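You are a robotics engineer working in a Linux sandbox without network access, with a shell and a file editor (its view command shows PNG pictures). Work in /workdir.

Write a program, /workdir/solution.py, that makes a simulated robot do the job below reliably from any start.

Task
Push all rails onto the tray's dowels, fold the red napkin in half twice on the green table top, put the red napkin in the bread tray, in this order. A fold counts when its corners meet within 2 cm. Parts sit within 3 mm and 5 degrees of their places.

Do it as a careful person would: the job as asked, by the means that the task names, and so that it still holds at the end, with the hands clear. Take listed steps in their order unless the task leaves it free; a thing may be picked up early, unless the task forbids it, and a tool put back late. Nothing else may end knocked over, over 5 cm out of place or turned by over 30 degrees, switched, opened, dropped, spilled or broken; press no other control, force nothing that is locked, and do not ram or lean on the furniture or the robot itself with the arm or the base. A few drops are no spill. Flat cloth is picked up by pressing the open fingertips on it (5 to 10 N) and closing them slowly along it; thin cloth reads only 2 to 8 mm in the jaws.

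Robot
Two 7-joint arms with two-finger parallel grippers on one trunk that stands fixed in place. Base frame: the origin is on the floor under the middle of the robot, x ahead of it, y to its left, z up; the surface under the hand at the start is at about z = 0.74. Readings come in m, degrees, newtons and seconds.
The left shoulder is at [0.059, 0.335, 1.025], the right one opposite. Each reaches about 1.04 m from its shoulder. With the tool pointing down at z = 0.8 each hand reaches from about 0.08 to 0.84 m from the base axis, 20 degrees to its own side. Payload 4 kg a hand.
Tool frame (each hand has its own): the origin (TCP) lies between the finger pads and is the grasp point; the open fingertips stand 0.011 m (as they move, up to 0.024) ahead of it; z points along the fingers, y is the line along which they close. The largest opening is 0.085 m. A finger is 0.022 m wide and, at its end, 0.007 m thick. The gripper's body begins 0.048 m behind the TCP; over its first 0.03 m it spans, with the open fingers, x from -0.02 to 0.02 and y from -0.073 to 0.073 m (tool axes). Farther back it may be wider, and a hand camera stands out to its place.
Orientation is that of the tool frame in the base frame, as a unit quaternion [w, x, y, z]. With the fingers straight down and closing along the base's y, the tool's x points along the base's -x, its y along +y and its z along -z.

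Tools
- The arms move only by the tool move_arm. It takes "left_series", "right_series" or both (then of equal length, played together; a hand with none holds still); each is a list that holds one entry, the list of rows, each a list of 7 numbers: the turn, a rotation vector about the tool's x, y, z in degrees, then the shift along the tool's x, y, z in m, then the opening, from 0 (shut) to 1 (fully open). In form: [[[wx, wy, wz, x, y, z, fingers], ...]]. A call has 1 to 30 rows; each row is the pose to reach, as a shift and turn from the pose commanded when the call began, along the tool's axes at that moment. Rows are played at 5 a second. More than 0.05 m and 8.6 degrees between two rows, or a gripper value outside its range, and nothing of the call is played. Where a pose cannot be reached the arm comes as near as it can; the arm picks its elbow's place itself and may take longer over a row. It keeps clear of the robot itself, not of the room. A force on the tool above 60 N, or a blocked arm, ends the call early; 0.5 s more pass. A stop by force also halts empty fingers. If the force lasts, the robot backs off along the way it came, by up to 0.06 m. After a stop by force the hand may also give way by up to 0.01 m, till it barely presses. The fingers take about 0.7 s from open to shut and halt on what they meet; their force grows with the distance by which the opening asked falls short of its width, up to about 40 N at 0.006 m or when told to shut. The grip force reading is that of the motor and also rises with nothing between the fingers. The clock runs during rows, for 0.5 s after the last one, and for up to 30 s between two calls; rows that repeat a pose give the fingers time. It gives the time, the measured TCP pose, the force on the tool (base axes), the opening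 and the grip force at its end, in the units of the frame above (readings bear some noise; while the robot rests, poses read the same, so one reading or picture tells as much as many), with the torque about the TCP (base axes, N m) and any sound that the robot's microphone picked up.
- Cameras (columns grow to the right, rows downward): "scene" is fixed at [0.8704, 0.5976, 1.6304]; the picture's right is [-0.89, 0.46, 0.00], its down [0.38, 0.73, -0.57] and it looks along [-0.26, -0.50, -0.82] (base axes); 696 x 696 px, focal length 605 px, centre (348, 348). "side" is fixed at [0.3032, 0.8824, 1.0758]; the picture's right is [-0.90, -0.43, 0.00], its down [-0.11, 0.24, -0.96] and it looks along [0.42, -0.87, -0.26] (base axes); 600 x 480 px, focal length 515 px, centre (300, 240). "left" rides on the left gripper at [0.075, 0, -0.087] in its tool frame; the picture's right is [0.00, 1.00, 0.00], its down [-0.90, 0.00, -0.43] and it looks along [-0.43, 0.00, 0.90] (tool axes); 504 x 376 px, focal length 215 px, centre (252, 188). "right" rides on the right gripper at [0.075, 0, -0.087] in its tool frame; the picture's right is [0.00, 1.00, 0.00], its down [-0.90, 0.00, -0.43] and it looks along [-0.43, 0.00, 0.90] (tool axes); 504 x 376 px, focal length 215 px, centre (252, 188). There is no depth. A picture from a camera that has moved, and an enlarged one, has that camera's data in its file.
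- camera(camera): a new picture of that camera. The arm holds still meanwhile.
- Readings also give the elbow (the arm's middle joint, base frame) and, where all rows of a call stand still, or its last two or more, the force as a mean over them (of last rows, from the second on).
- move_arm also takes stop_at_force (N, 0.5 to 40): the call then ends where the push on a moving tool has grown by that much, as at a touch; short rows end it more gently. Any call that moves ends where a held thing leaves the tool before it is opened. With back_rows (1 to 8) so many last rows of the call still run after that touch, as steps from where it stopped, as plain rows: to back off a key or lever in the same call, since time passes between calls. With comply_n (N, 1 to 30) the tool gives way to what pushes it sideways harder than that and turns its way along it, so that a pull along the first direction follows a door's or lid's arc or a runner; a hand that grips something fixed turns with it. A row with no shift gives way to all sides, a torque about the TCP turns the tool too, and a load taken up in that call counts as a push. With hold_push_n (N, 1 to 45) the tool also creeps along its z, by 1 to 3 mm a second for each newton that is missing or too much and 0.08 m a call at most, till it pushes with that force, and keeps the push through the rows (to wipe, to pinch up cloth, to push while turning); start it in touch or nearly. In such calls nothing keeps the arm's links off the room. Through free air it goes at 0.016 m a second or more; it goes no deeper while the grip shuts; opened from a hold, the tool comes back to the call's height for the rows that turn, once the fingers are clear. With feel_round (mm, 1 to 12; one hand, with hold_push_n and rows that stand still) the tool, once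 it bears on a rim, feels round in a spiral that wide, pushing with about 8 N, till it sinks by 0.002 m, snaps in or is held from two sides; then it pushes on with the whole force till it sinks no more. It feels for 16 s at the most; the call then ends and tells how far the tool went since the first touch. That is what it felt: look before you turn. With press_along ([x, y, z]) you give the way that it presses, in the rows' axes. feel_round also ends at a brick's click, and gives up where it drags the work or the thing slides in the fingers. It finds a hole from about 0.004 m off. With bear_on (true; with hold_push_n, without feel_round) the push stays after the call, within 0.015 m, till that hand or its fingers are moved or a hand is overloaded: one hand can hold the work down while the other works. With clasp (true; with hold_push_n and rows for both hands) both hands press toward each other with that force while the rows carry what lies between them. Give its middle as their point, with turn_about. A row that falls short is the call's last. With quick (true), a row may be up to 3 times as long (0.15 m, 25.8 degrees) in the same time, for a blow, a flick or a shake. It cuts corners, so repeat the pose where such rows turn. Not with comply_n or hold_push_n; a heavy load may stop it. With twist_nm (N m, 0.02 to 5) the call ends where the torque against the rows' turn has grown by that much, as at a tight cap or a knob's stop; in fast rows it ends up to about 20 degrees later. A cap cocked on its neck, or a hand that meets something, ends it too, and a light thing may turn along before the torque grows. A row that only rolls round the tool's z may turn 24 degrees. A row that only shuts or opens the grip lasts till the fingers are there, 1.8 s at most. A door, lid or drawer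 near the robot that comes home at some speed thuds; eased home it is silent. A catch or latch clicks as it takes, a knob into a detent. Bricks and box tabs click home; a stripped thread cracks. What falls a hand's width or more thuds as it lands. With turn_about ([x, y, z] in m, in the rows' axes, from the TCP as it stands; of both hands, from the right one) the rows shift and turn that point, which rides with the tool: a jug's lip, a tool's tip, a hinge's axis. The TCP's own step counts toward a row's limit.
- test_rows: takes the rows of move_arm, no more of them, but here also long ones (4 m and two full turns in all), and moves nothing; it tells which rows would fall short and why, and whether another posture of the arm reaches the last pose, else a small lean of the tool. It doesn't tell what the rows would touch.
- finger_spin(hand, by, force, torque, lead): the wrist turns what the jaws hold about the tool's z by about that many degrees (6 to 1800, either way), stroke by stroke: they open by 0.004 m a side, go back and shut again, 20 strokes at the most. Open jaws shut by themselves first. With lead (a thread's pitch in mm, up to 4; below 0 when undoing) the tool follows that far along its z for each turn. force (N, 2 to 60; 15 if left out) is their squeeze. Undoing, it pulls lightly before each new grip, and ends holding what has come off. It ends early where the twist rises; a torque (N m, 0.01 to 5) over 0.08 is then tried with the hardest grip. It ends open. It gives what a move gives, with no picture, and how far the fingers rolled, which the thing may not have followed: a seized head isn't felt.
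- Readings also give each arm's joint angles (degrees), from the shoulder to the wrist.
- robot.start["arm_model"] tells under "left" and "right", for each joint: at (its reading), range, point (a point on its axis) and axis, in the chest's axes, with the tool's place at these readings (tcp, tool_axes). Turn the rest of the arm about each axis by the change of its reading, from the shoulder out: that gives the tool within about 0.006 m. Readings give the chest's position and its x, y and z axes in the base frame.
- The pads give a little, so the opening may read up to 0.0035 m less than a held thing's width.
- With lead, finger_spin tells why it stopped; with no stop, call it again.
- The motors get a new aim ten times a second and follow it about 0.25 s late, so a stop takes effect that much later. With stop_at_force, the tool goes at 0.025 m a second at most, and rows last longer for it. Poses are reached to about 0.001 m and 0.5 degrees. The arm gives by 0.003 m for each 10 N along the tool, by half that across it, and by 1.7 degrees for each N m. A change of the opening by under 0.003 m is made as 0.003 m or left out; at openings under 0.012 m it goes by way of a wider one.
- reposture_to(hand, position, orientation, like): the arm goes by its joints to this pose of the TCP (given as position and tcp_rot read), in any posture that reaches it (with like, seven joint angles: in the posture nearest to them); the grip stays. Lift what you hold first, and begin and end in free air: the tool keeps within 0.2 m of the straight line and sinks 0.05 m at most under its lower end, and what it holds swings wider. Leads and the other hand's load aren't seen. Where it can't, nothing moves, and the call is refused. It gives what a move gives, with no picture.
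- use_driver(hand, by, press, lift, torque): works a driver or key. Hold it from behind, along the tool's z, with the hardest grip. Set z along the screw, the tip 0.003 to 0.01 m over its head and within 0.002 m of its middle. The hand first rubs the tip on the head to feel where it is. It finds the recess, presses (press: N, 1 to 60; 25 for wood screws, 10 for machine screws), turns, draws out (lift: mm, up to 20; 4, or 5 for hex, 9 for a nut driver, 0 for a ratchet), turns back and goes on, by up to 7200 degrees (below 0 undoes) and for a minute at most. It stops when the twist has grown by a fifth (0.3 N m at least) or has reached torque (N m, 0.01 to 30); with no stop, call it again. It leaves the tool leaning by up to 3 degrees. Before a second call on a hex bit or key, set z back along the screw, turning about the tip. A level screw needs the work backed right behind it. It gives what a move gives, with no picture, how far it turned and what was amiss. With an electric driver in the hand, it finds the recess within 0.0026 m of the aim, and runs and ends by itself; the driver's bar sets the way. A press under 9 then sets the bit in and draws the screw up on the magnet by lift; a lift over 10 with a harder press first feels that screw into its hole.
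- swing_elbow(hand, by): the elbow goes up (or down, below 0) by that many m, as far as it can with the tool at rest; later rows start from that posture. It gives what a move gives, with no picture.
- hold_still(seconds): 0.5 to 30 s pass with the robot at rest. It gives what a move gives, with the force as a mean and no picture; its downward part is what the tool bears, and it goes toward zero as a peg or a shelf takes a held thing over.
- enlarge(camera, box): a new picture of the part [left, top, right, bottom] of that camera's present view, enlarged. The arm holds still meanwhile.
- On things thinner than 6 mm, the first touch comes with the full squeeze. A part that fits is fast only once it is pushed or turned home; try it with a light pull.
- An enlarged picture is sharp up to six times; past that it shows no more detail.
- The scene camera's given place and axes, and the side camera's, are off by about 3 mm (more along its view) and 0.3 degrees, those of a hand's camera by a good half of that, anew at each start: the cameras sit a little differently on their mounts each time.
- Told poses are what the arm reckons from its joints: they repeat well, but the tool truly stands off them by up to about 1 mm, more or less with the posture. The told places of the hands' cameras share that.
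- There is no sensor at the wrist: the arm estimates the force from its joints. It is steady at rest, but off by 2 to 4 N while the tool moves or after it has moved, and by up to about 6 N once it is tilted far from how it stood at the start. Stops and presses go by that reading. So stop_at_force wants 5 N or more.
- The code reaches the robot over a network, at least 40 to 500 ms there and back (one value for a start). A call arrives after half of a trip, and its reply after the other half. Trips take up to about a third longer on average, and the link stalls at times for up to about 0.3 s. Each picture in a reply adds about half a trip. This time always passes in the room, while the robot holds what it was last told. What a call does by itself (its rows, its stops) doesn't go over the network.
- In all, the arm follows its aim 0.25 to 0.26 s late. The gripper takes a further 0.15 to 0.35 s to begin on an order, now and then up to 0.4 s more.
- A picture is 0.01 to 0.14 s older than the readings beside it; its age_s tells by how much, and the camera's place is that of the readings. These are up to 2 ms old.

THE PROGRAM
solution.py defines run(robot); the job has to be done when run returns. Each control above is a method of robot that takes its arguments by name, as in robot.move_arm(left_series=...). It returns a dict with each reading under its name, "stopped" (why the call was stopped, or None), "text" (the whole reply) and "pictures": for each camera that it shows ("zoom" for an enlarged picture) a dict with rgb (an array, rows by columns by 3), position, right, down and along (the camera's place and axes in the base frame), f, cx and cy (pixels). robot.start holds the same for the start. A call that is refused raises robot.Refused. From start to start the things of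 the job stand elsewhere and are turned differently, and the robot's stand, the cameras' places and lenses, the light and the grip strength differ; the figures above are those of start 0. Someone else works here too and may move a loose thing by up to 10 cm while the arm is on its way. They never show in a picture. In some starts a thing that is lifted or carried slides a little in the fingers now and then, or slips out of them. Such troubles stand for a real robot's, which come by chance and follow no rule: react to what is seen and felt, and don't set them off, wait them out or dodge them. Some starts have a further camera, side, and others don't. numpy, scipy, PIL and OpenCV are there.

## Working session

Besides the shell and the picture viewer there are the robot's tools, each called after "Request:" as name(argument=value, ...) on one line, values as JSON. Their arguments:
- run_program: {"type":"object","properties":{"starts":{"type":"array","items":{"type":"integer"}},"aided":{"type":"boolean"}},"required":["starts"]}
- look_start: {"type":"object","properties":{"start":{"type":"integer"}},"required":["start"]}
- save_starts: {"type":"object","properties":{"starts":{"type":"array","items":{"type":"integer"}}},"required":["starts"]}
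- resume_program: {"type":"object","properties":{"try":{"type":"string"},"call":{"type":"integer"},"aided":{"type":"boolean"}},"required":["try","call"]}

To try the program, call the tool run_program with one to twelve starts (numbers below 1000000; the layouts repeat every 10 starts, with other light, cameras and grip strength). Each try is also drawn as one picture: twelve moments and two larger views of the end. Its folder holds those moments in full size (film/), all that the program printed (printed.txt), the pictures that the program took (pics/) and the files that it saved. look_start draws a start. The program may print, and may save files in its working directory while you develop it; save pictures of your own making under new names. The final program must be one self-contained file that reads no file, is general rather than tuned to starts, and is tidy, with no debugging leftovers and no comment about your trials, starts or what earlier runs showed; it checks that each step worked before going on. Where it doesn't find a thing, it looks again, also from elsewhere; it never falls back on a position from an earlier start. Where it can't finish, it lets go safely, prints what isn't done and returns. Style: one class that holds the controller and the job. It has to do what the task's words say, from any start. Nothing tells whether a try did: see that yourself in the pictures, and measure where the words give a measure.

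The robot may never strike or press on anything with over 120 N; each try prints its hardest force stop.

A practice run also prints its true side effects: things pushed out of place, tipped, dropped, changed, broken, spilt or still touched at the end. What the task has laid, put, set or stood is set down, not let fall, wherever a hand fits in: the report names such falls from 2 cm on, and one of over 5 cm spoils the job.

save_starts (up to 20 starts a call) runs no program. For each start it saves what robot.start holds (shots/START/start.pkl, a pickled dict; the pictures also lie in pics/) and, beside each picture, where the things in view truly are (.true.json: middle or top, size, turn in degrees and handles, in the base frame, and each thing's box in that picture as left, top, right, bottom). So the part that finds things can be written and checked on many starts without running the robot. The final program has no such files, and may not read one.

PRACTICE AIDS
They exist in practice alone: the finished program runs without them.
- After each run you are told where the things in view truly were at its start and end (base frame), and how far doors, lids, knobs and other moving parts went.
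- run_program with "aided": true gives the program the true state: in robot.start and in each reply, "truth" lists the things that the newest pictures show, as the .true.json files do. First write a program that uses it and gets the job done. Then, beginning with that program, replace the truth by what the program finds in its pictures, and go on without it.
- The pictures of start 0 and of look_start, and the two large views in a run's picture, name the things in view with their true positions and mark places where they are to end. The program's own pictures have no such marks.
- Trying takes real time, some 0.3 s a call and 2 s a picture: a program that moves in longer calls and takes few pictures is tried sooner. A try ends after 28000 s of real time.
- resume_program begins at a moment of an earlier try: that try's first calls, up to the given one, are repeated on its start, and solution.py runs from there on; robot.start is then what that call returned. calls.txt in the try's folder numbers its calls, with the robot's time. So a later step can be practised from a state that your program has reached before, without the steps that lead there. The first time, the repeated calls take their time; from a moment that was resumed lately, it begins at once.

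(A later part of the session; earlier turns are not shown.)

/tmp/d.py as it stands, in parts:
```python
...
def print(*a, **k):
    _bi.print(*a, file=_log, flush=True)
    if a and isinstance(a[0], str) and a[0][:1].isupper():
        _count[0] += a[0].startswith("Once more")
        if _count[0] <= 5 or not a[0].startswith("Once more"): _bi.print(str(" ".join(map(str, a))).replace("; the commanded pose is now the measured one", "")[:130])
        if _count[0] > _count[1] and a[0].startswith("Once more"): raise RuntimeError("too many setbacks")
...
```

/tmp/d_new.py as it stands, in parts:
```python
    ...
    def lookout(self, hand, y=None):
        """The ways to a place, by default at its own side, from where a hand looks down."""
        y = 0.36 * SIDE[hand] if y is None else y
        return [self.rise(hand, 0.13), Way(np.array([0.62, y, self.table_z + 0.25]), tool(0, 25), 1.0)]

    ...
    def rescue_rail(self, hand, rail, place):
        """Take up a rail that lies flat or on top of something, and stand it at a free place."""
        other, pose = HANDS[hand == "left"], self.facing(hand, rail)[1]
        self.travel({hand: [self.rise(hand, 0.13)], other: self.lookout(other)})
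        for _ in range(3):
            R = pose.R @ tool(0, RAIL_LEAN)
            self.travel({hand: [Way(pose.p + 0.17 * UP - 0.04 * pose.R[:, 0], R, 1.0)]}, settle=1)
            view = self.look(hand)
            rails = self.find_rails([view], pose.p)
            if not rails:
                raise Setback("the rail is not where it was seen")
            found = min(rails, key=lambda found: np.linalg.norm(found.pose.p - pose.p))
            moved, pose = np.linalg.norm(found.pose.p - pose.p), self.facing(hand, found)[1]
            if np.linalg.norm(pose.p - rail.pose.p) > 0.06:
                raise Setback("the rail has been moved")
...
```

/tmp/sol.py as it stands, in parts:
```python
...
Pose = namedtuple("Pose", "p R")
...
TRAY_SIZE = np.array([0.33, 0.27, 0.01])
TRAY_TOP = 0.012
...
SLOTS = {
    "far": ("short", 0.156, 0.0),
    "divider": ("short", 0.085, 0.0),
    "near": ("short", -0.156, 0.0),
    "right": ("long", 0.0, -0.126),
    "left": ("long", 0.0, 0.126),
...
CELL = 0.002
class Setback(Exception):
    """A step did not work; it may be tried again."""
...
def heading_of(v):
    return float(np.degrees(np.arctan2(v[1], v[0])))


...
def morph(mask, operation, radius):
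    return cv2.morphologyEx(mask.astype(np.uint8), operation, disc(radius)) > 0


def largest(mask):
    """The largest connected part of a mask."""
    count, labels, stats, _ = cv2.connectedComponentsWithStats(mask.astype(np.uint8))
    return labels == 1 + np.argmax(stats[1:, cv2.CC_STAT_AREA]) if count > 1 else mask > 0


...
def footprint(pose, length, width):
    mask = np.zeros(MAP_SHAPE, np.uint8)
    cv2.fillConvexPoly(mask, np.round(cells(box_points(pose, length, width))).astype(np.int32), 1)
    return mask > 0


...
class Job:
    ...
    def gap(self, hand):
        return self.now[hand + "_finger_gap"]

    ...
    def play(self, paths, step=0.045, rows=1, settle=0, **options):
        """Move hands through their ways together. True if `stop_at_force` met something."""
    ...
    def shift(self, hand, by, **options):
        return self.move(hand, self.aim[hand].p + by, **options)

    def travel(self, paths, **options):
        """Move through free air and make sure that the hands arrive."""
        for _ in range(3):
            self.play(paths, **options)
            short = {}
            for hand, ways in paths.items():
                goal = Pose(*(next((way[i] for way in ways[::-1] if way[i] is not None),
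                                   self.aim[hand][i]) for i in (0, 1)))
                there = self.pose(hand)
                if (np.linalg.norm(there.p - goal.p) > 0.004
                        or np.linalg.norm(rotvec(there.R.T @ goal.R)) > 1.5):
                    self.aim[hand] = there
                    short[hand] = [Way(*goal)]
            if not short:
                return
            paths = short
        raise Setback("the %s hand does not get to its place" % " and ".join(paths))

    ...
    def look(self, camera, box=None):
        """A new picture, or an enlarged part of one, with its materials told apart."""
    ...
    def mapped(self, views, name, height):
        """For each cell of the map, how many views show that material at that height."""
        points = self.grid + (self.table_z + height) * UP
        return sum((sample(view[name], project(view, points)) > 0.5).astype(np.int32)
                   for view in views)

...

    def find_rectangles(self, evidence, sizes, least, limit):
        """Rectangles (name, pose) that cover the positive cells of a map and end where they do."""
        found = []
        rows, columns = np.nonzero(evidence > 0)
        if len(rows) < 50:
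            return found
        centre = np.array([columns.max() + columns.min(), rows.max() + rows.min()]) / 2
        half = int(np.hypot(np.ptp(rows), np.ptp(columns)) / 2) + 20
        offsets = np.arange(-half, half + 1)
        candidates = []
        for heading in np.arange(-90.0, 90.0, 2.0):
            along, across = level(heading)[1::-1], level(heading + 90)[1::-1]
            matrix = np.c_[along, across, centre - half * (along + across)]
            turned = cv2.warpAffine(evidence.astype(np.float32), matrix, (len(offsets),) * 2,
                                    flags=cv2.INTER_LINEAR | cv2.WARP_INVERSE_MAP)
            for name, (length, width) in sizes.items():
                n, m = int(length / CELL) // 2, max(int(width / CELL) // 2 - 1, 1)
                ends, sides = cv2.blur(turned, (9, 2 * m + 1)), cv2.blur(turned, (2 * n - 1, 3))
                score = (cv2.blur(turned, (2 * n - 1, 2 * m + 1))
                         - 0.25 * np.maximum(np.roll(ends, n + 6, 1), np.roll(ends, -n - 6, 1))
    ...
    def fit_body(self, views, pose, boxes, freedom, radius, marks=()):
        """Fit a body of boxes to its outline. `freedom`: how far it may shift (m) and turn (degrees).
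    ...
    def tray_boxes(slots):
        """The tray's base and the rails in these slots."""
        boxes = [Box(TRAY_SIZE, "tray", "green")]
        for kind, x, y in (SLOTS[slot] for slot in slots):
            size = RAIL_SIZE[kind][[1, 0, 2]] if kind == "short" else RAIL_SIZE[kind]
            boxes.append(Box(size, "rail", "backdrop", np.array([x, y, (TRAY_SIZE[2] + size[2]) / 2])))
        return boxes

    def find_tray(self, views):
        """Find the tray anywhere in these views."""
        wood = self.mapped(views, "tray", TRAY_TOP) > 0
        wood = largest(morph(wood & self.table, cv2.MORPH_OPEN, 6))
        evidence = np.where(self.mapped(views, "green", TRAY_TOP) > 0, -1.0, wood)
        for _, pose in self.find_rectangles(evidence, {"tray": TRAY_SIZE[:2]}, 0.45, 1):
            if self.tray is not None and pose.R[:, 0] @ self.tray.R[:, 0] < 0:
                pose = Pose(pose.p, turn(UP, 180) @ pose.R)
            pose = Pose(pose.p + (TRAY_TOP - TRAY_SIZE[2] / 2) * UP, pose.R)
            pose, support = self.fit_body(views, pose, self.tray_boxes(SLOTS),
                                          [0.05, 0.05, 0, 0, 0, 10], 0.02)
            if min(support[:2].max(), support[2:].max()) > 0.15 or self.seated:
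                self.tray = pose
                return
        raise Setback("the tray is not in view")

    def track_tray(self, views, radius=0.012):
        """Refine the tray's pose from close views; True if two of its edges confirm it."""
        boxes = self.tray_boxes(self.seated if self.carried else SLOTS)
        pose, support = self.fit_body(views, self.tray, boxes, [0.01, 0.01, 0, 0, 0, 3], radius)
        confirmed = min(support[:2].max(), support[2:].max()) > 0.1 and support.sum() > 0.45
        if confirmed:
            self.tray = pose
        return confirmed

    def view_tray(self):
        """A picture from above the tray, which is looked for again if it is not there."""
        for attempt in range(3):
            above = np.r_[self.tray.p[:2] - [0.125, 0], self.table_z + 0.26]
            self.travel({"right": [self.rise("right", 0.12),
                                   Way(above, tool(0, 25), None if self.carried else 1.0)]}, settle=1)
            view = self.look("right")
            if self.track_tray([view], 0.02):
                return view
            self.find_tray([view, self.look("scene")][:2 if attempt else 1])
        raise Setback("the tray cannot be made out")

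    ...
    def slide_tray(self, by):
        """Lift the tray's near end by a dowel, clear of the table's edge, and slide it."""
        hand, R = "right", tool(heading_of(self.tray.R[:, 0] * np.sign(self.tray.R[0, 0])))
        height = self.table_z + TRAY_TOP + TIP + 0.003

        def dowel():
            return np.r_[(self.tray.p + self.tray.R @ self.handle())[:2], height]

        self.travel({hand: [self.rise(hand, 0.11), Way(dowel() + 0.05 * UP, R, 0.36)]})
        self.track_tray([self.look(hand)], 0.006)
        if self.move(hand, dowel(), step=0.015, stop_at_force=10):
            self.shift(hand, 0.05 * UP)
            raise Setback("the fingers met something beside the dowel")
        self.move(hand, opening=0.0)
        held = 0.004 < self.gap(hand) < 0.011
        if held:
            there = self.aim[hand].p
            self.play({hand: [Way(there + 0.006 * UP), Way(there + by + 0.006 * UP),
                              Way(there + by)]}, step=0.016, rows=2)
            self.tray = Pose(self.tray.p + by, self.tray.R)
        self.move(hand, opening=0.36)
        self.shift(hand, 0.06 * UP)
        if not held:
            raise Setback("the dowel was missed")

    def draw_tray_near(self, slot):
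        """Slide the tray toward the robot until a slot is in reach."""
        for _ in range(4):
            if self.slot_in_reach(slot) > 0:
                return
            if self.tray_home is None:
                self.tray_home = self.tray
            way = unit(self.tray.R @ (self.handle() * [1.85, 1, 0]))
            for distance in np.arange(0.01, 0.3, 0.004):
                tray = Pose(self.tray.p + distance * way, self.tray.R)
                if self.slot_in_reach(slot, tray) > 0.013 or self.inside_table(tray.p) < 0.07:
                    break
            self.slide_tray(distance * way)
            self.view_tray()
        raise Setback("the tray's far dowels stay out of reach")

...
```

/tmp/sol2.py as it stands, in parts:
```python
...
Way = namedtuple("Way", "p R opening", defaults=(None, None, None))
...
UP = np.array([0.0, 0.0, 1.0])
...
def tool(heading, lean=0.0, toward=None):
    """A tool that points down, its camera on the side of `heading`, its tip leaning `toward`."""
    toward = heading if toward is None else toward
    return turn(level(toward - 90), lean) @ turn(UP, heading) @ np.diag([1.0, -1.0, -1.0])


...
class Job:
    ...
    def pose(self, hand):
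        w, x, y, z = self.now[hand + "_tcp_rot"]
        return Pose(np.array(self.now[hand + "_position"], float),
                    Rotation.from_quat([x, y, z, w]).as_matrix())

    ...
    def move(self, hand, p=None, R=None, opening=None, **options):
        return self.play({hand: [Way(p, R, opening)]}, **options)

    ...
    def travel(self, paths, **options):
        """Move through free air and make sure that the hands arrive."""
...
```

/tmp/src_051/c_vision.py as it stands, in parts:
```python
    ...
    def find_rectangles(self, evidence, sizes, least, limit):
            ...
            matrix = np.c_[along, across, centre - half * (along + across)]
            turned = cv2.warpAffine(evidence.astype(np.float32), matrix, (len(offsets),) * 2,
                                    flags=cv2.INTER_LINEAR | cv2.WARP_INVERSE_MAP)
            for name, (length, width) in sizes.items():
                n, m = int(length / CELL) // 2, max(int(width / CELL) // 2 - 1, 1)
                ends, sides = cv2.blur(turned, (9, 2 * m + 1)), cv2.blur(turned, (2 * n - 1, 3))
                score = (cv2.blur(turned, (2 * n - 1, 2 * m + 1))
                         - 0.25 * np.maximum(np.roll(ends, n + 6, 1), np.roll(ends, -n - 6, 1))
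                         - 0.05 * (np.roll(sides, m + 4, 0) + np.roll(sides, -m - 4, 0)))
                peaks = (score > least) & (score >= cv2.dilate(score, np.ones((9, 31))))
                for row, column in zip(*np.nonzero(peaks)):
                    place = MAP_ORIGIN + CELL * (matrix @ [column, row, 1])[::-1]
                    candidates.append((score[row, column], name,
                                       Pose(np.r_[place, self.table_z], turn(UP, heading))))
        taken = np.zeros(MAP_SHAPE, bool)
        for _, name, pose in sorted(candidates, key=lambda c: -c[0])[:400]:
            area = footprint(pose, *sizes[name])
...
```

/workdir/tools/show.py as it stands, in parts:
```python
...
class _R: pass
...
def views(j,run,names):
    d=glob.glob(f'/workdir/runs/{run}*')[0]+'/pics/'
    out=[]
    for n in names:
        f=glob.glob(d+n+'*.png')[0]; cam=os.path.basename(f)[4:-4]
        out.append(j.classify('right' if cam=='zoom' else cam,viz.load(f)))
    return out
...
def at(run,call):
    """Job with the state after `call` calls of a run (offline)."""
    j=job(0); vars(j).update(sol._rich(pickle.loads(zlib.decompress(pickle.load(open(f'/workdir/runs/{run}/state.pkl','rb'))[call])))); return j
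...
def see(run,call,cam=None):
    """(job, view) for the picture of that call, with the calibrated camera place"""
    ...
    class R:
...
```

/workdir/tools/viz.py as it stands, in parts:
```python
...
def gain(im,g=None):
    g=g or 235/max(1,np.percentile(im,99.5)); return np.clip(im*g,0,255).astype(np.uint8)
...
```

View /tmp/m.png

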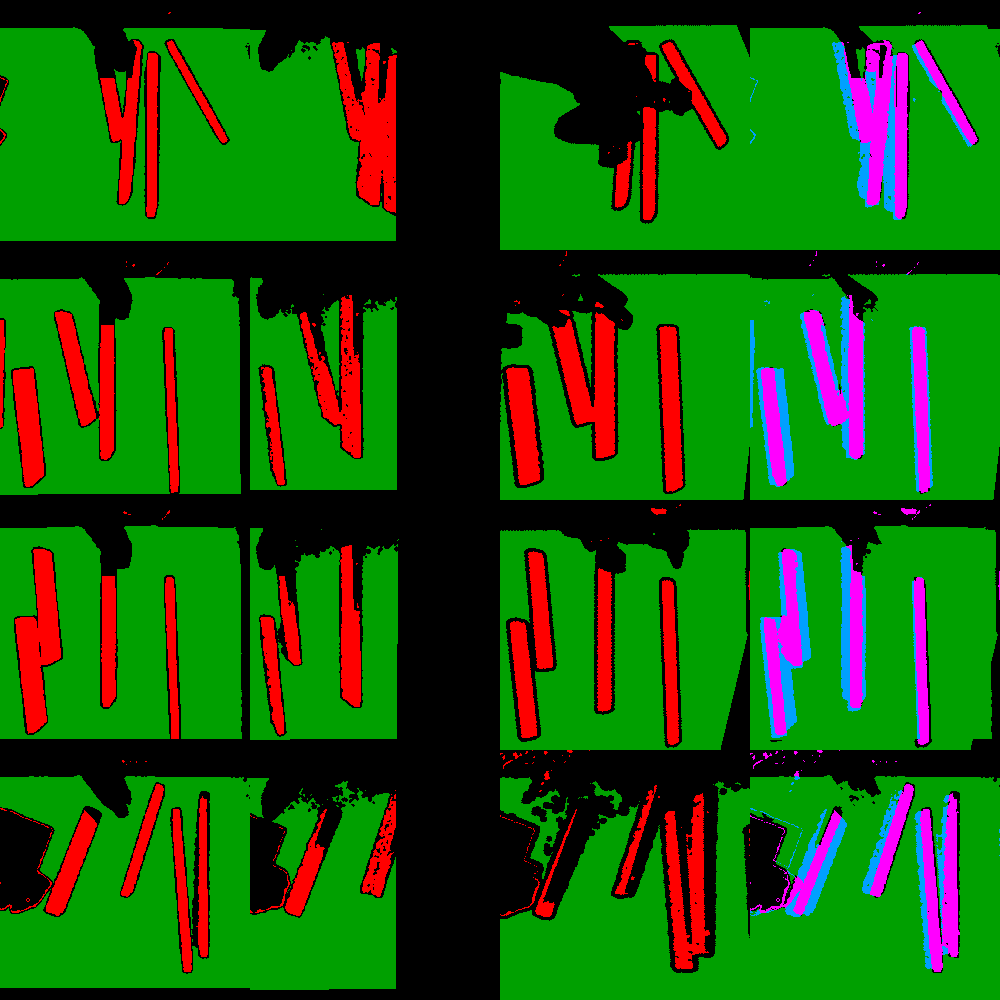

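```bash
cd /workdir && cp -r src /tmp/src_056 && cp /tmp/d_new.py src/d_rails.py && python3 - <<'EOF'
p='src/d_rails.py'; s=open(p).read()
s=s.replace("Way(np.array([0.62, y, self.table_z + 0.25]), tool(0, 25), 1.0)]","Way(np.array([0.56, y, self.table_z + 0.28]), tool(0, 25), 1.0)]")
s=s.replace("            self.travel({hand: [Way(pose.p + 0.17 * UP - 0.04 * pose.R[:, 0], R, 1.0)]}, settle=1)","            self.move(hand, pose.p + 0.17 * UP - 0.04 * pose.R[:, 0], R, 1.0, settle=1)")
open(p,'w').write(s)
p='src/c_vision.py'; s=open(p).read()
s=s.replace("np.roll(sides, m + 4, 0) + np.roll(sides, -m - 4, 0)","np.roll(sides, m + 5, 0) + np.roll(sides, -m - 5, 0)")
open(p,'w').write(s)
EOF
grep -n "" runs/056_start74/log.txt | sed -n '/slide_tray/,$p' | grep -v "fit_body\|find_hole" | head -60 | cut -c1-260
```

```text
26:  > slide_tray ([-0.1131 -0.0335  0.    ])  [call 13 t=15]
28:    < track_tray = True [call 15 cpu 0.0]
29:       tray P([ 0.7103 -0.514   0.747 ]|[0.2 0.  0. ]) err mm [0.3 1. ] true yaw -90.0 tilt 0 table_z 0.7400
31:  < track_tray = True [call 22 cpu 0.0]
32:     tray P([ 0.6033 -0.5555  0.747 ]|[-2.1  0.   0. ]) err mm [-1.7 -0.5] true yaw -92.0 tilt 0 table_z 0.7400
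33:  > slide_tray ([-0.0174 -0.0045  0.    ])  [call 22 t=28]
35:    < track_tray = False [call 24 cpu 0.0]
36:       tray P([ 0.6033 -0.5555  0.747 ]|[-2.1  0.   0. ]) err mm [-1.7 -0.5] true yaw -92.0 tilt 0 table_z 0.7400
38:  < track_tray = True [call 31 cpu 0.0]
39:     tray P([ 0.5857 -0.5616  0.747 ]|[-2.6  0.   0. ]) err mm [-2.3  0.4] true yaw -93.0 tilt 1 table_z 0.7400
40:> fetch_rail (short, 0)  [call 31 t=40]
41:  < find_rails = ((long, P([0.783  0.3226 0.755 ]|[2. 0. 0.]), True), (short, P([0.8143 0.0292 0.755 ]|[6. 0. 0.]), True), (short, P([0.6954 0.1263 0.755 ]|[14.  0.  0.]), True), (short, P([ 0.71  -0.051  0.755]|[0. 0. 0.]), True), (long, P([0.712 0.191 0.7
42:     true: [('s', [0.707, -0.051, 0.755], -1.0, 0), ('s', [0.811, 0.026, 0.755], 6.0, 0), ('s', [0.693, 0.123, 0.755], -167.0, 0), ('l', [0.71, 0.189, 0.755], 0.0, 0), ('l', [0.777, 0.321, 0.755], 2.0, 0)]
43:  > pick_rail (right, (short, P([ 0.71  -0.051  0.755]|[0. 0. 0.]), True))  [call 35 t=44]
46:  < pick_rail = P([-0.0076 -0.      0.0136]|[   0.   -30.3 -179.9]) [call 40 cpu 0.0]
47:< fetch_rail = P([-0.0076 -0.      0.0136]|[   0.   -30.3 -179.9]) [call 40 cpu 1.5]
48:> seat_rail (far, P([-0.0076 -0.      0.0136]|[   0.   -30.3 -179.9]))  [call 40 t=52]
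52:  < rail_in_hand = (P([-0.0075 -0.0002  0.0137]|[  -0.   -30.3 -179.9]), [253.3056 180.0485], view) [call 41 cpu 0.1]
56:  < rail_in_hand = (P([-0.0093 -0.      0.019 ]|[  -0.2  -28.7 -179.8]), [254.0861 183.9131], view) [call 43 cpu 0.0]
58:  < track_tray = True [call 44 cpu 0.0]
59:     tray P([ 0.5884 -0.5599  0.747 ]|[-2.7  0.   0. ]) err mm [0.4 2.1] true yaw -93.0 tilt 1 table_z 0.7400
60:  > push_rail (P([ 0.7443 -0.5663  0.7881]|[-92.8 -28.7 179.9]))  [call 48 t=62]
61:      [50] row 6 (right hand): touch 
62:  < push_rail = True [call 50 cpu 0.0]
63:     off goal mm [ 0.2 -0.6 -1.3] [-0.2, 0.3, -0.5]
65:< track_tray = True [call 54 cpu 0.0]
66:   tray P([ 0.5872 -0.5613  0.747 ]|[-2.4  0.   0. ]) err mm [-0.8 -0.3] true yaw -93.0 tilt 1 table_z 0.7400
70:< check_slots = None [call 54 cpu 0.0]
71:   seated ['far']
72:   true: [('s', [0.744, -0.568, 0.767], -93.0, 1), ('s', [0.811, 0.026, 0.755], 6.0, 0), ('s', [0.693, 0.123, 0.755], -167.0, 0), ('l', [0.71, 0.189, 0.755], 0.0, 0), ('l', [0.777, 0.321, 0.755], 2.0, 0)]
73:< find_rails = () [call 54 cpu 0.2]
74:   true: [('s', [0.744, -0.568, 0.767], -93.0, 1), ('s', [0.811, 0.026, 0.755], 6.0, 0), ('s', [0.693, 0.123, 0.755], -167.0, 0), ('l', [0.71, 0.189, 0.755], 0.0, 0), ('l', [0.777, 0.321, 0.755], 2.0, 0)]
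75:> draw_tray_near (divider)  [call 54 t=72]
76:> fetch_rail (short, 0)  [call 54 t=72]
77:  < find_rails = ((long, P([0.7826 0.3237 0.755 ]|[2. 0. 0.]), True), (short, P([0.8132 0.0283 0.755 ]|[6. 0. 0.]), True), (short, P([0.6968 0.1264 0.755 ]|[14.  0.  0.]), True), (long, P([0.712 0.192 0.755]|[0. 0. 0.]), True)) [call 58 cpu 1.6]
78:     true: [('s', [0.744, -0.568, 0.767], -93.0, 1), ('s', [0.811, 0.026, 0.755], 6.0, 0), ('s', [0.693, 0.123, 0.755], -167.0, 0), ('l', [0.71, 0.189, 0.755], 0.0, 0), ('l', [0.777, 0.321, 0.755], 2.0, 0)]
79:  > pick_rail (right, (short, P([0.6968 0.1264 0.755 ]|[14.  0.  0.]), True))  [call 58 t=76]
82:  < pick_rail = P([-0.0122  0.0001  0.0147]|[  0.  -30.  179.7]) [call 63 cpu 0.1]
83:< fetch_rail = P([-0.0122  0.0001  0.0147]|[  0.  -30.  179.7]) [call 63 cpu 1.8]
84:> seat_rail (divider, P([-0.0122  0.0001  0.0147]|[  0.  -30.  179.7]))  [call 63 t=86]
87:  ! rail_in_hand: the rail has slid far in the fingers [call 64]
88:! seat_rail: the rail has slid far in the fingers [call 64]
89:Once more: the rail has slid far in the fingers
90:> lay_rail (right, P([-0.0122  0.0001  0.0147]|[  0.  -30.  179.7]), P([0.6925 0.124  0.755 ]|[13.5  0.   0. ]), 0.0200)  [call 64 t=86]
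91:      [66] row 8 (right hand): touch 
93:< track_tray = True [call 70 cpu 0.0]
94:   tray P([ 0.5877 -0.5612  0.747 ]|[-2.4  0.   0. ]) err mm [-0.3 -0.2] true yaw -93.0 tilt 1 table_z 0.7400
98:< check_slots = None [call 70 cpu 0.0]
99:   seated ['far']
100:   true: [('s', [0.744, -0.568, 0.767], -93.0, 1), ('s', [0.811, 0.026, 0.755], 6.0, 0), ('s', [0.626, 0.108, 0.755], -167.0, 0), ('l', [0.71, 0.189, 0.755], 0.0, 0), ('l', [0.777, 0.321, 0.755], 2.0, 0)]
101:< find_rails = () [call 70 cpu 0.3]
102:   true: [('s', [0.744, -0.568, 0.767], -93.0, 1), ('s', [0.811, 0.026, 0.755], 6.0, 0), ('s', [0.626, 0.108, 0.755], -167.0, 0), ('l', [0.71, 0.189, 0.755], 0.0, 0), ('l', [0.777, 0.321, 0.755], 2.0, 0)]
103:> draw_tray_near (divider)  [call 70 t=97]
104:> fetch_rail (short, 1)  [call 70 t=97]
105:  < find_rails = ((long, P([0.7826 0.3237 0.755 ]|[2. 0. 0.]), True), (short, P([0.8132 0.0283 0.755 ]|[6. 0. 0.]), True), (short, P([0.6284 0.1114 0.755 ]|[14.  0.  0.]), True), (long, P([0.71  0.192 0.755]|[0. 0. 0.]), True)) [call 74 cpu 1.6]
106:     true: [('s', [0.744, -0.568, 0.767], -93.0, 1), ('s', [0.811, 0.026, 0.755], 6.0, 0), ('s', [0.626, 0.108, 0.755], -167.0, 0), ('l', [0.71, 0.189, 0.755], 0.0, 0), ('l', [0.777, 0.321, 0.755], 2.0, 0)]
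107:  > pick_rail (right, (short, P([0.6284 0.1114 0.755 ]|[14.  0.  0.]), True))  [call 74 t=101]
110:  < pick_rail = P([-0.0073  0.      0.0148]|[  0.  -29.8 179.9]) [call 79 cpu 0.1]
111:< fetch_rail = P([-0.0073  0.      0.0148]|[  0.  -29.8 179.9]) [call 79 cpu 1.9]
112:> seat_rail (divider, P([-0.0073  0.      0.0148]|[  0.  -29.8 179.9]))  [call 79 t=110]
```

```bash
cd /workdir && grep -n "" runs/056_start74/log.txt | sed -n '125,175p' | grep -v "find_hole" | cut -c1-240; grep -n "^9[4-9]\|^10[0-6]" runs/056_start74/calls.txt | cut -c1-150
```

```text
125:  < push_rail = True [call 89 cpu 0.0]
126:     off goal mm [-0.5 -0.6 -0.3] [-0.7, 0.4, 0.1]
127:  < fit_body = (P([ 0.5872 -0.5611  0.747 ]|[-2.5  0.   0. ]), [0.7927 0.9268 1.7313 1.7313]) [call 93 cpu 0.1]
128:< track_tray = True [call 93 cpu 0.1]
129:   tray P([ 0.5872 -0.5611  0.747 ]|[-2.5  0.   0. ]) err mm [-0.8 -0.1] true yaw -93.0 tilt 1 table_z 0.7400
134:  < fit_body = (P([ 0.5873 -0.561   0.747 ]|[-2.5  0.   0. ]), [0.7683 0.8415 0.8657 0.9104]) [call 93 cpu 0.0]
135:< check_slots = None [call 93 cpu 0.0]
136:   seated ['far', 'divider']
137:   true: [('s', [0.744, -0.568, 0.767], -93.0, 1), ('s', [0.811, 0.026, 0.755], 6.0, 0), ('s', [0.673, -0.565, 0.767], 87.0, 1), ('l', [0.71, 0.189, 0.755], 0.0, 0), ('l', [0.777, 0.321, 0.755], 2.0, 0)]
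138:< find_rails = () [call 93 cpu 0.2]
139:   true: [('s', [0.744, -0.568, 0.767], -93.0, 1), ('s', [0.811, 0.026, 0.755], 6.0, 0), ('s', [0.673, -0.565, 0.767], 87.0, 1), ('l', [0.71, 0.189, 0.755], 0.0, 0), ('l', [0.777, 0.321, 0.755], 2.0, 0)]
140:> put_tray_back ()  [call 93 t=130]
141:  > slide_tray ([0.1256 0.0392 0.    ])  [call 93 t=130]
142:      < fit_body = (P([ 0.5874 -0.56    0.747 ]|[-2.7  0.   0. ]), [0.1463 0.     0.     0.    ]) [call 95 cpu 0.1]
143:    < track_tray = False [call 95 cpu 0.1]
144:       tray P([ 0.5873 -0.561   0.747 ]|[-2.5  0.   0. ]) err mm [-0.7  0. ] true yaw -93.0 tilt 1 table_z 0.7400
145:      [98] row 11 (right hand): the held thing left the tool 
146:  ! slide_tray: stopped in row 11 (right hand): the held thing left the tool; the commanded pose is now the measured one [call 98]
147:! put_tray_back: stopped in row 11 (right hand): the held thing left the tool; the commanded pose is now the measured one [call 98]
148:Once more: stopped in row 11 (right hand): the held thing left the tool; the commanded pose is now the measured one
149:  < fit_body = (P([ 0.5814 -0.5535  0.747 ]|[-2.  0.  0.]), [0.     0.0488 0.806  0.7463]) [call 101 cpu 0.0]
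150:< track_tray = False [call 101 cpu 0.0]
151:   tray P([ 0.5873 -0.561   0.747 ]|[-2.5  0.   0. ]) err mm [-66.7 -23. ] true yaw -93.0 tilt 0 table_z 0.7400
152:  < fit_body = (P([ 0.6132 -0.5057  0.747 ]|[-92.1  -0.    0. ]), [0.7073 0.622  0.     0.8955]) [call 102 cpu 0.0]
153:< find_tray = None [call 102 cpu 0.1]
154:   tray P([ 0.6132 -0.5057  0.747 ]|[-92.1  -0.    0. ]) err mm [-40.8  32.3] true yaw -93.0 tilt 0 table_z 0.7400
155:  < fit_body = (P([ 0.6137 -0.5055  0.747 ]|[-92.2  -0.    0. ]), [0.7317 0.622  0.     0.8358]) [call 104 cpu 0.0]
156:< track_tray = True [call 104 cpu 0.0]
157:   tray P([ 0.6137 -0.5055  0.747 ]|[-92.2  -0.    0. ]) err mm [-40.3  32.5] true yaw -93.0 tilt 0 table_z 0.7400
165:  < fit_body = (P([ 0.6137 -0.5055  0.747 ]|[-92.3  -0.    0. ]), [0.     0.     0.     0.8209]) [call 107 cpu 0.0]
166:< check_slots = None [call 107 cpu 0.1]
167:   seated []
168:   true: [('s', [0.81, -0.545, 0.767], -93.0, 0), ('s', [0.811, 0.026, 0.755], 6.0, 0), ('s', [0.739, -0.542, 0.767], 87.0, 0), ('l', [0.71, 0.189, 0.755], 0.0, 0), ('l', [0.777, 0.321, 0.755], 2.0, 0)]
169:< find_rails = ((short, P([ 0.7324 -0.5394  0.76  ]|[88.  0.  0.]), False), (short, P([ 0.795 -0.542  0.767]|[-90.   0.   0.]), True)) [call 107 cpu 0.5]
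170:   true: [('s', [0.81, -0.545, 0.767], -93.0, 0), ('s', [0.811, 0.026, 0.755], 6.0, 0), ('s', [0.739, -0.542, 0.767], 87.0, 0), ('l', [0.71, 0.189, 0.755], 0.0, 0), ('l', [0.777, 0.321, 0.755], 2.0, 0)]
171:< free_place = P([0.67  0.06  0.755]|[5. 0. 0.]) [call 111 cpu 0.2]
172:> rescue_rail (right, (short, P([ 0.7324 -0.5394  0.76  ]|[88.  0.  0.]), False), P([0.67  0.06  0.755]|[5. 0. 0.]))  [call 111 t=149]
173:  < find_rails = ((short, P([ 0.7401 -0.5404  0.767 ]|[88.  0.  0.]), True), (short, P([ 0.8081 -0.5428  0.767 ]|[88.  0.  0.]), True)) [call 114 cpu 0.4]
174:     true: [('s', [0.81, -0.545, 0.767], -93.0, 0), ('s', [0.811, 0.026, 0.755], 6.0, 0), ('s', [0.739, -0.542, 0.767], 87.0, 0), ('l', [0.71, 0.189, 0.755], 0.0, 0), ('l', [0.777, 0.321, 0.755], 2.0, 0)]
175:      [116] row 19 (right hand): touch 
94:94 132.7 s move_arm
95:95 132.7 s camera
96:96 135.4 s move_arm
97:97 136.8 s move_arm
98:98 139.5 s move_arm
99:99 140.7 s move_arm
100:100 142.7 s move_arm
101:101 142.8 s camera
102:102 143.0 s camera
103:103 144.6 s move_arm
104:104 144.7 s camera
105:105 145.1 s enlarge
106:106 145.2 s enlarge
```

```bash
cd /workdir && cat > /tmp/t1.py <<'EOF'
import sys; sys.path.insert(0,'/workdir/tools')
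from show import *
ims=[]
run='056_start74'
L=[l.split() for l in open(f'/workdir/runs/{run}/calls.txt') if l[0].isdigit()]
ks=[int(l[0]) for l in L if l[-1]=='camera' and 94<int(l[0])<112]; print(ks)
for c in ks[:6]:
    j,v=see(run,c); ims.append(cv2.resize(viz.gain(v['rgb']),(504,376)))
while len(ims)%3: ims.append(ims[0]*0)
cv2.imwrite('/tmp/m.png',np.vstack([np.hstack(ims[i:i+3]) for i in range(0,len(ims),3)])[...,::-1])
EOF
python3 /tmp/t1.py
```

```text
[95, 101, 102, 104, 109, 110, 111]
```

View /tmp/m.png

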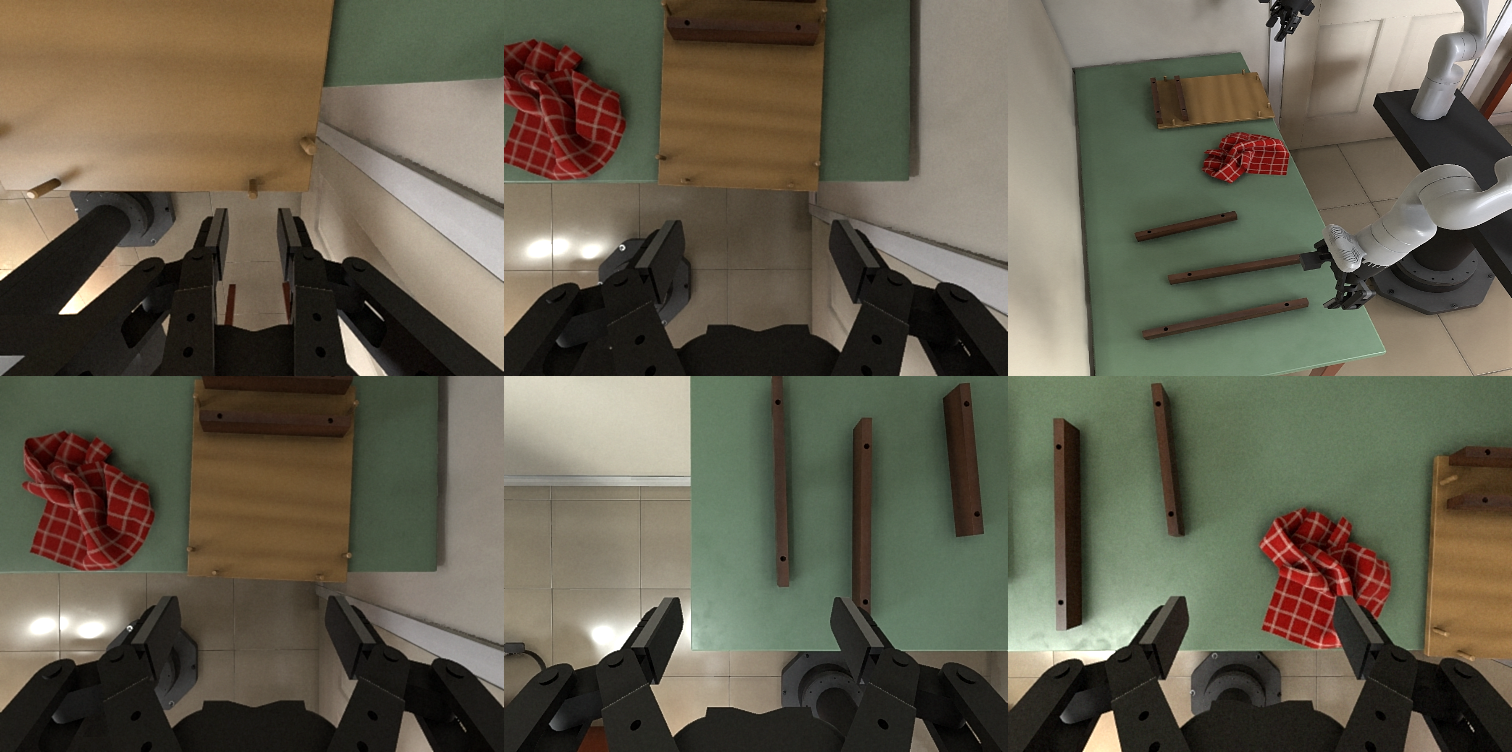

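```bash
cd /workdir && python3 - <<'EOF'
p='src/c_vision.py'; s=open(p).read()
s=s.replace('''    def find_rectangles(self, evidence, sizes, least, limit):''','''    def find_rectangles(self, evidence, sizes, least, limit, headings=range(-90, 90, 2)):''')
s=s.replace("        for heading in np.arange(-90.0, 90.0, 2.0):\n","        for heading in headings:\n")
open(p,'w').write(s)
p='src/d_rails.py'; s=open(p).read()
old=s[s.index("    def find_tray(self, views):"):s.index("    def track_tray(")]
new='''    def find_tray(self, views):
        """Find the tray anywhere in these views."""
        wood = self.mapped(views, "tray", TRAY_TOP) > 0
        wood = largest(morph(wood & self.table, cv2.MORPH_OPEN, 6))
        if self.seated:
            wood |= (self.mapped(views, "rail", TRAY_TOP) > 0) & morph(wood, cv2.MORPH_DILATE, 45)
            wood |= (self.mapped(views, "tray", TRAY_TOP) > 0) & self.table
        evidence = np.where(self.mapped(views, "green", TRAY_TOP) > 0, -1.0, wood)
        headings = (range(-90, 90, 2) if self.tray is None
                    else heading_of(self.tray.R[:, 0]) + np.arange(-44, 45, 2))
        for _, pose in self.find_rectangles(evidence, {"tray": TRAY_SIZE[:2]}, 0.45, 1, headings):
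            pose = Pose(pose.p + (TRAY_TOP - TRAY_SIZE[2] / 2) * UP, pose.R)
            pose, support = self.fit_body(views, pose, self.tray_boxes(SLOTS),
                                          [0.05, 0.05, 0, 0, 0, 10], 0.02)
            if min(support[:2].max(), support[2:].max()) > 0.15 or self.seated:
                self.tray = pose
                return
        raise Setback("the tray is not in view")

    def tray_misfit(self, view):
        """The area in which a view shows table within the tray's outline, or tray around it."""
        inner, outer, around = (footprint(self.tray, *TRAY_SIZE[:2] + 2 * margin)
                                for margin in (-0.01, 0.015, 0.08))
        green, wood = (self.mapped([view], name, TRAY_TOP) > 0 for name in ("green", "tray"))
        wrong = green & inner | wood & self.table & around & ~outer
        return morph(wrong, cv2.MORPH_OPEN, 3).sum() * CELL ** 2

'''
s=s.replace(old,new)
s=s.replace('''            if self.track_tray([view], 0.02):
                return view
            self.find_tray([view, self.look("scene")][:2 if attempt else 1])
''','''            if self.track_tray([view], 0.02) and self.tray_misfit(view) < 0.002:
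                return view
            self.find_tray([view, self.look("scene")])
''').replace('''        for attempt in range(3):
            above = np.r_[self.tray.p[:2] - [0.125, 0]''','''        for _ in range(3):
            above = np.r_[self.tray.p[:2] - [0.125, 0]''')
old=s[s.index("        held = 0.004 < self.gap(hand) < 0.011\n"):s.index("    def draw_tray_near(")]
new='''        there = self.aim[hand].p
        try:
            if not 0.004 < self.gap(hand) < 0.011:
                raise Setback("the dowel was missed")
            self.play({hand: [Way(there + 0.006 * UP), Way(there + by + 0.006 * UP),
                              Way(there + by)]}, step=0.016, rows=2)
        finally:
            self.tray = Pose(self.tray.p + (self.aim[hand].p - there) * [1, 1, 0], self.tray.R)
            self.move(hand, opening=0.36)
            self.shift(hand, 0.06 * UP)

'''
s=s.replace(old,new)
open(p,'w').write(s)
EOF
tools/build.sh "" /tmp/sol.py; cat > /tmp/t1.py <<'EOF'
import sys; sys.path.insert(0,'/workdir/tools')
from show import *
import ast
run='056_start74'
j,v=see(run,101); _,s=see(run,102)
print('misfit',j.tray_misfit(v)); j.find_tray([v,s]); print(j.tray.p,heading_of(j.tray.R[:,0]),j.tray_misfit(v))
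j,v=see(run,104); print('turned',j.tray_misfit(v))
rng=np.random.default_rng(0)
for run in sorted(os.listdir('/workdir/runs')):
    if not run.startswith('056') or run.endswith('74'): continue
    L=open(f'/workdir/runs/{run}/log.txt').read().split('\n')
    calls=[int(re.search(r'call (\d+)',l).group(1)) for l in L if l.startswith('< track_tray = True')]
    out=[]
    for c in calls:
        try: j,v=see(run,c)
        except ValueError: continue
        j.tray=at(run,c).tray; m=j.tray_misfit(v); t=j.tray
        j.tray=Pose(t.p+t.R@[-0.071,0,0],t.R); a=j.tray_misfit(v)
        j.tray=Pose(t.p+t.R@[0.071,0,0],t.R); b=j.tray_misfit(v)
        j.tray=t
        try:
            j.find_tray([v]); e=np.linalg.norm(j.tray.p-t.p)
        except Setback: e=9
        out.append('%d:%.0f/%.0f/%.0f/%.0fmm'%(c,m*1e4,a*1e4,b*1e4,e*1e3))
    print(run,' '.join(out))
EOF
time python3 /tmp/t1.py
```

```text
misfit 0.011883999999999999
[ 0.66372197 -0.53769521  0.747     ] -2.287511634502375 0.0
turned 0.021224
056_start52 13:0/246/252/1mm 43:0/153/104/2mm 66:0/113/56/2mm 98:0/94/55/2mm 139:0/186/164/1mm 170:0/174/135/0mm 204:0/142/137/1mm 206:0/144/127/1mm 319:0/139/107/2mm
056_start53 13:0/251/265/3mm 43:0/121/68/4mm 55:0/115/68/3mm 71:0/120/77/3mm 103:0/107/68/3mm 149:0/196/164/2mm 187:0/182/153/2mm 220:0/163/142/2mm 222:0/160/141/2mm 346:0/164/121/3mm
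056_start54 13:0/248/259/1mm 45:0/109/62/2mm 68:0/104/61/1mm 91:0/197/210/1mm 114:0/180/147/0mm 149:0/172/125/1mm 161:0/169/140/2mm 172:0/175/134/1mm 205:0/158/138/1mm 207:0/158/134/1mm 319:0/154/102/0mm
056_start55 13:0/246/260/1mm 45:0/117/67/3mm 68:0/107/68/1mm 100:0/188/170/1mm 133:0/178/161/1mm 144:0/176/166/2mm 155:0/179/166/2mm 190:0/165/159/2mm 192:0/162/158/2mm 363:0/164/156/2mm
056_start56 13:0/244/262/1mm 21:0/204/290/1mm 44:0/157/112/2mm 58:0/154/115/2mm 98:0/112/74/1mm 121:0/114/67/2mm 146:0/107/72/2mm 187:0/197/165/2mm 200:0/197/154/2mm 213:0/196/159/2mm 246:0/186/147/2mm 269:0/187/147/1mm 293:0/174/144/2mm 295:0/170/139/1mm 409:0/170/123/1mm
056_start57 13:0/240/268/1mm 54:0/105/74/1mm 60:0/105/66/0mm 81:0/99/74/1mm 96:0/204/215/1mm 102:0/203/213/1mm 117:0/202/212/1mm 142:0/190/177/1mm 175:0/182/159/1mm 208:0/174/151/1mm 228:0/183/148/0mm 234:0/181/142/0mm 241:0/182/143/1mm 248:0/184/141/1mm 255:0/183/143/1mm 281:0/169/158/1mm 284:0/170/144/1mm 396:0/170/123/1mm
056_start58 13:0/248/251/2mm 34:0/155/114/2mm 59:0/112/71/3mm 81:0/99/73/2mm 113:0/190/164/2mm 146:0/179/149/3mm 179:0/158/140/1mm 181:0/157/136/2mm 295:0/160/129/2mm
056_start59 13:0/250/266/2mm 47:0/116/67/3mm 70:0/106/74/2mm 102:0/192/167/2mm 135:0/179/152/3mm 168:0/164/140/3mm 170:0/164/141/2mm 282:0/163/93/3mm
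056_start64 13:0/250/253/1mm 47:0/114/60/2mm 70:0/106/63/1mm 102:0/191/159/1mm 135:0/183/147/2mm 168:0/169/140/1mm 170:0/172/141/2mm
056_start69 13:0/241/270/1mm 45:0/106/71/2mm 66:0/101/74/1mm 98:0/193/174/1mm 131:0/184/148/0mm 164:0/162/159/0mm 166:0/165/136/1mm 278:0/163/122/1mm
056_start84 13:0/244/261/1mm 45:0/112/67/2mm 68:0/103/70/1mm 100:0/195/159/1mm 133:0/185/141/1mm 166:0/167/137/1mm 168:0/166/139/1mm 380:0/166/106/1mm
real	0m42.245s
user	0m41.344s
sys	0m3.146s
```

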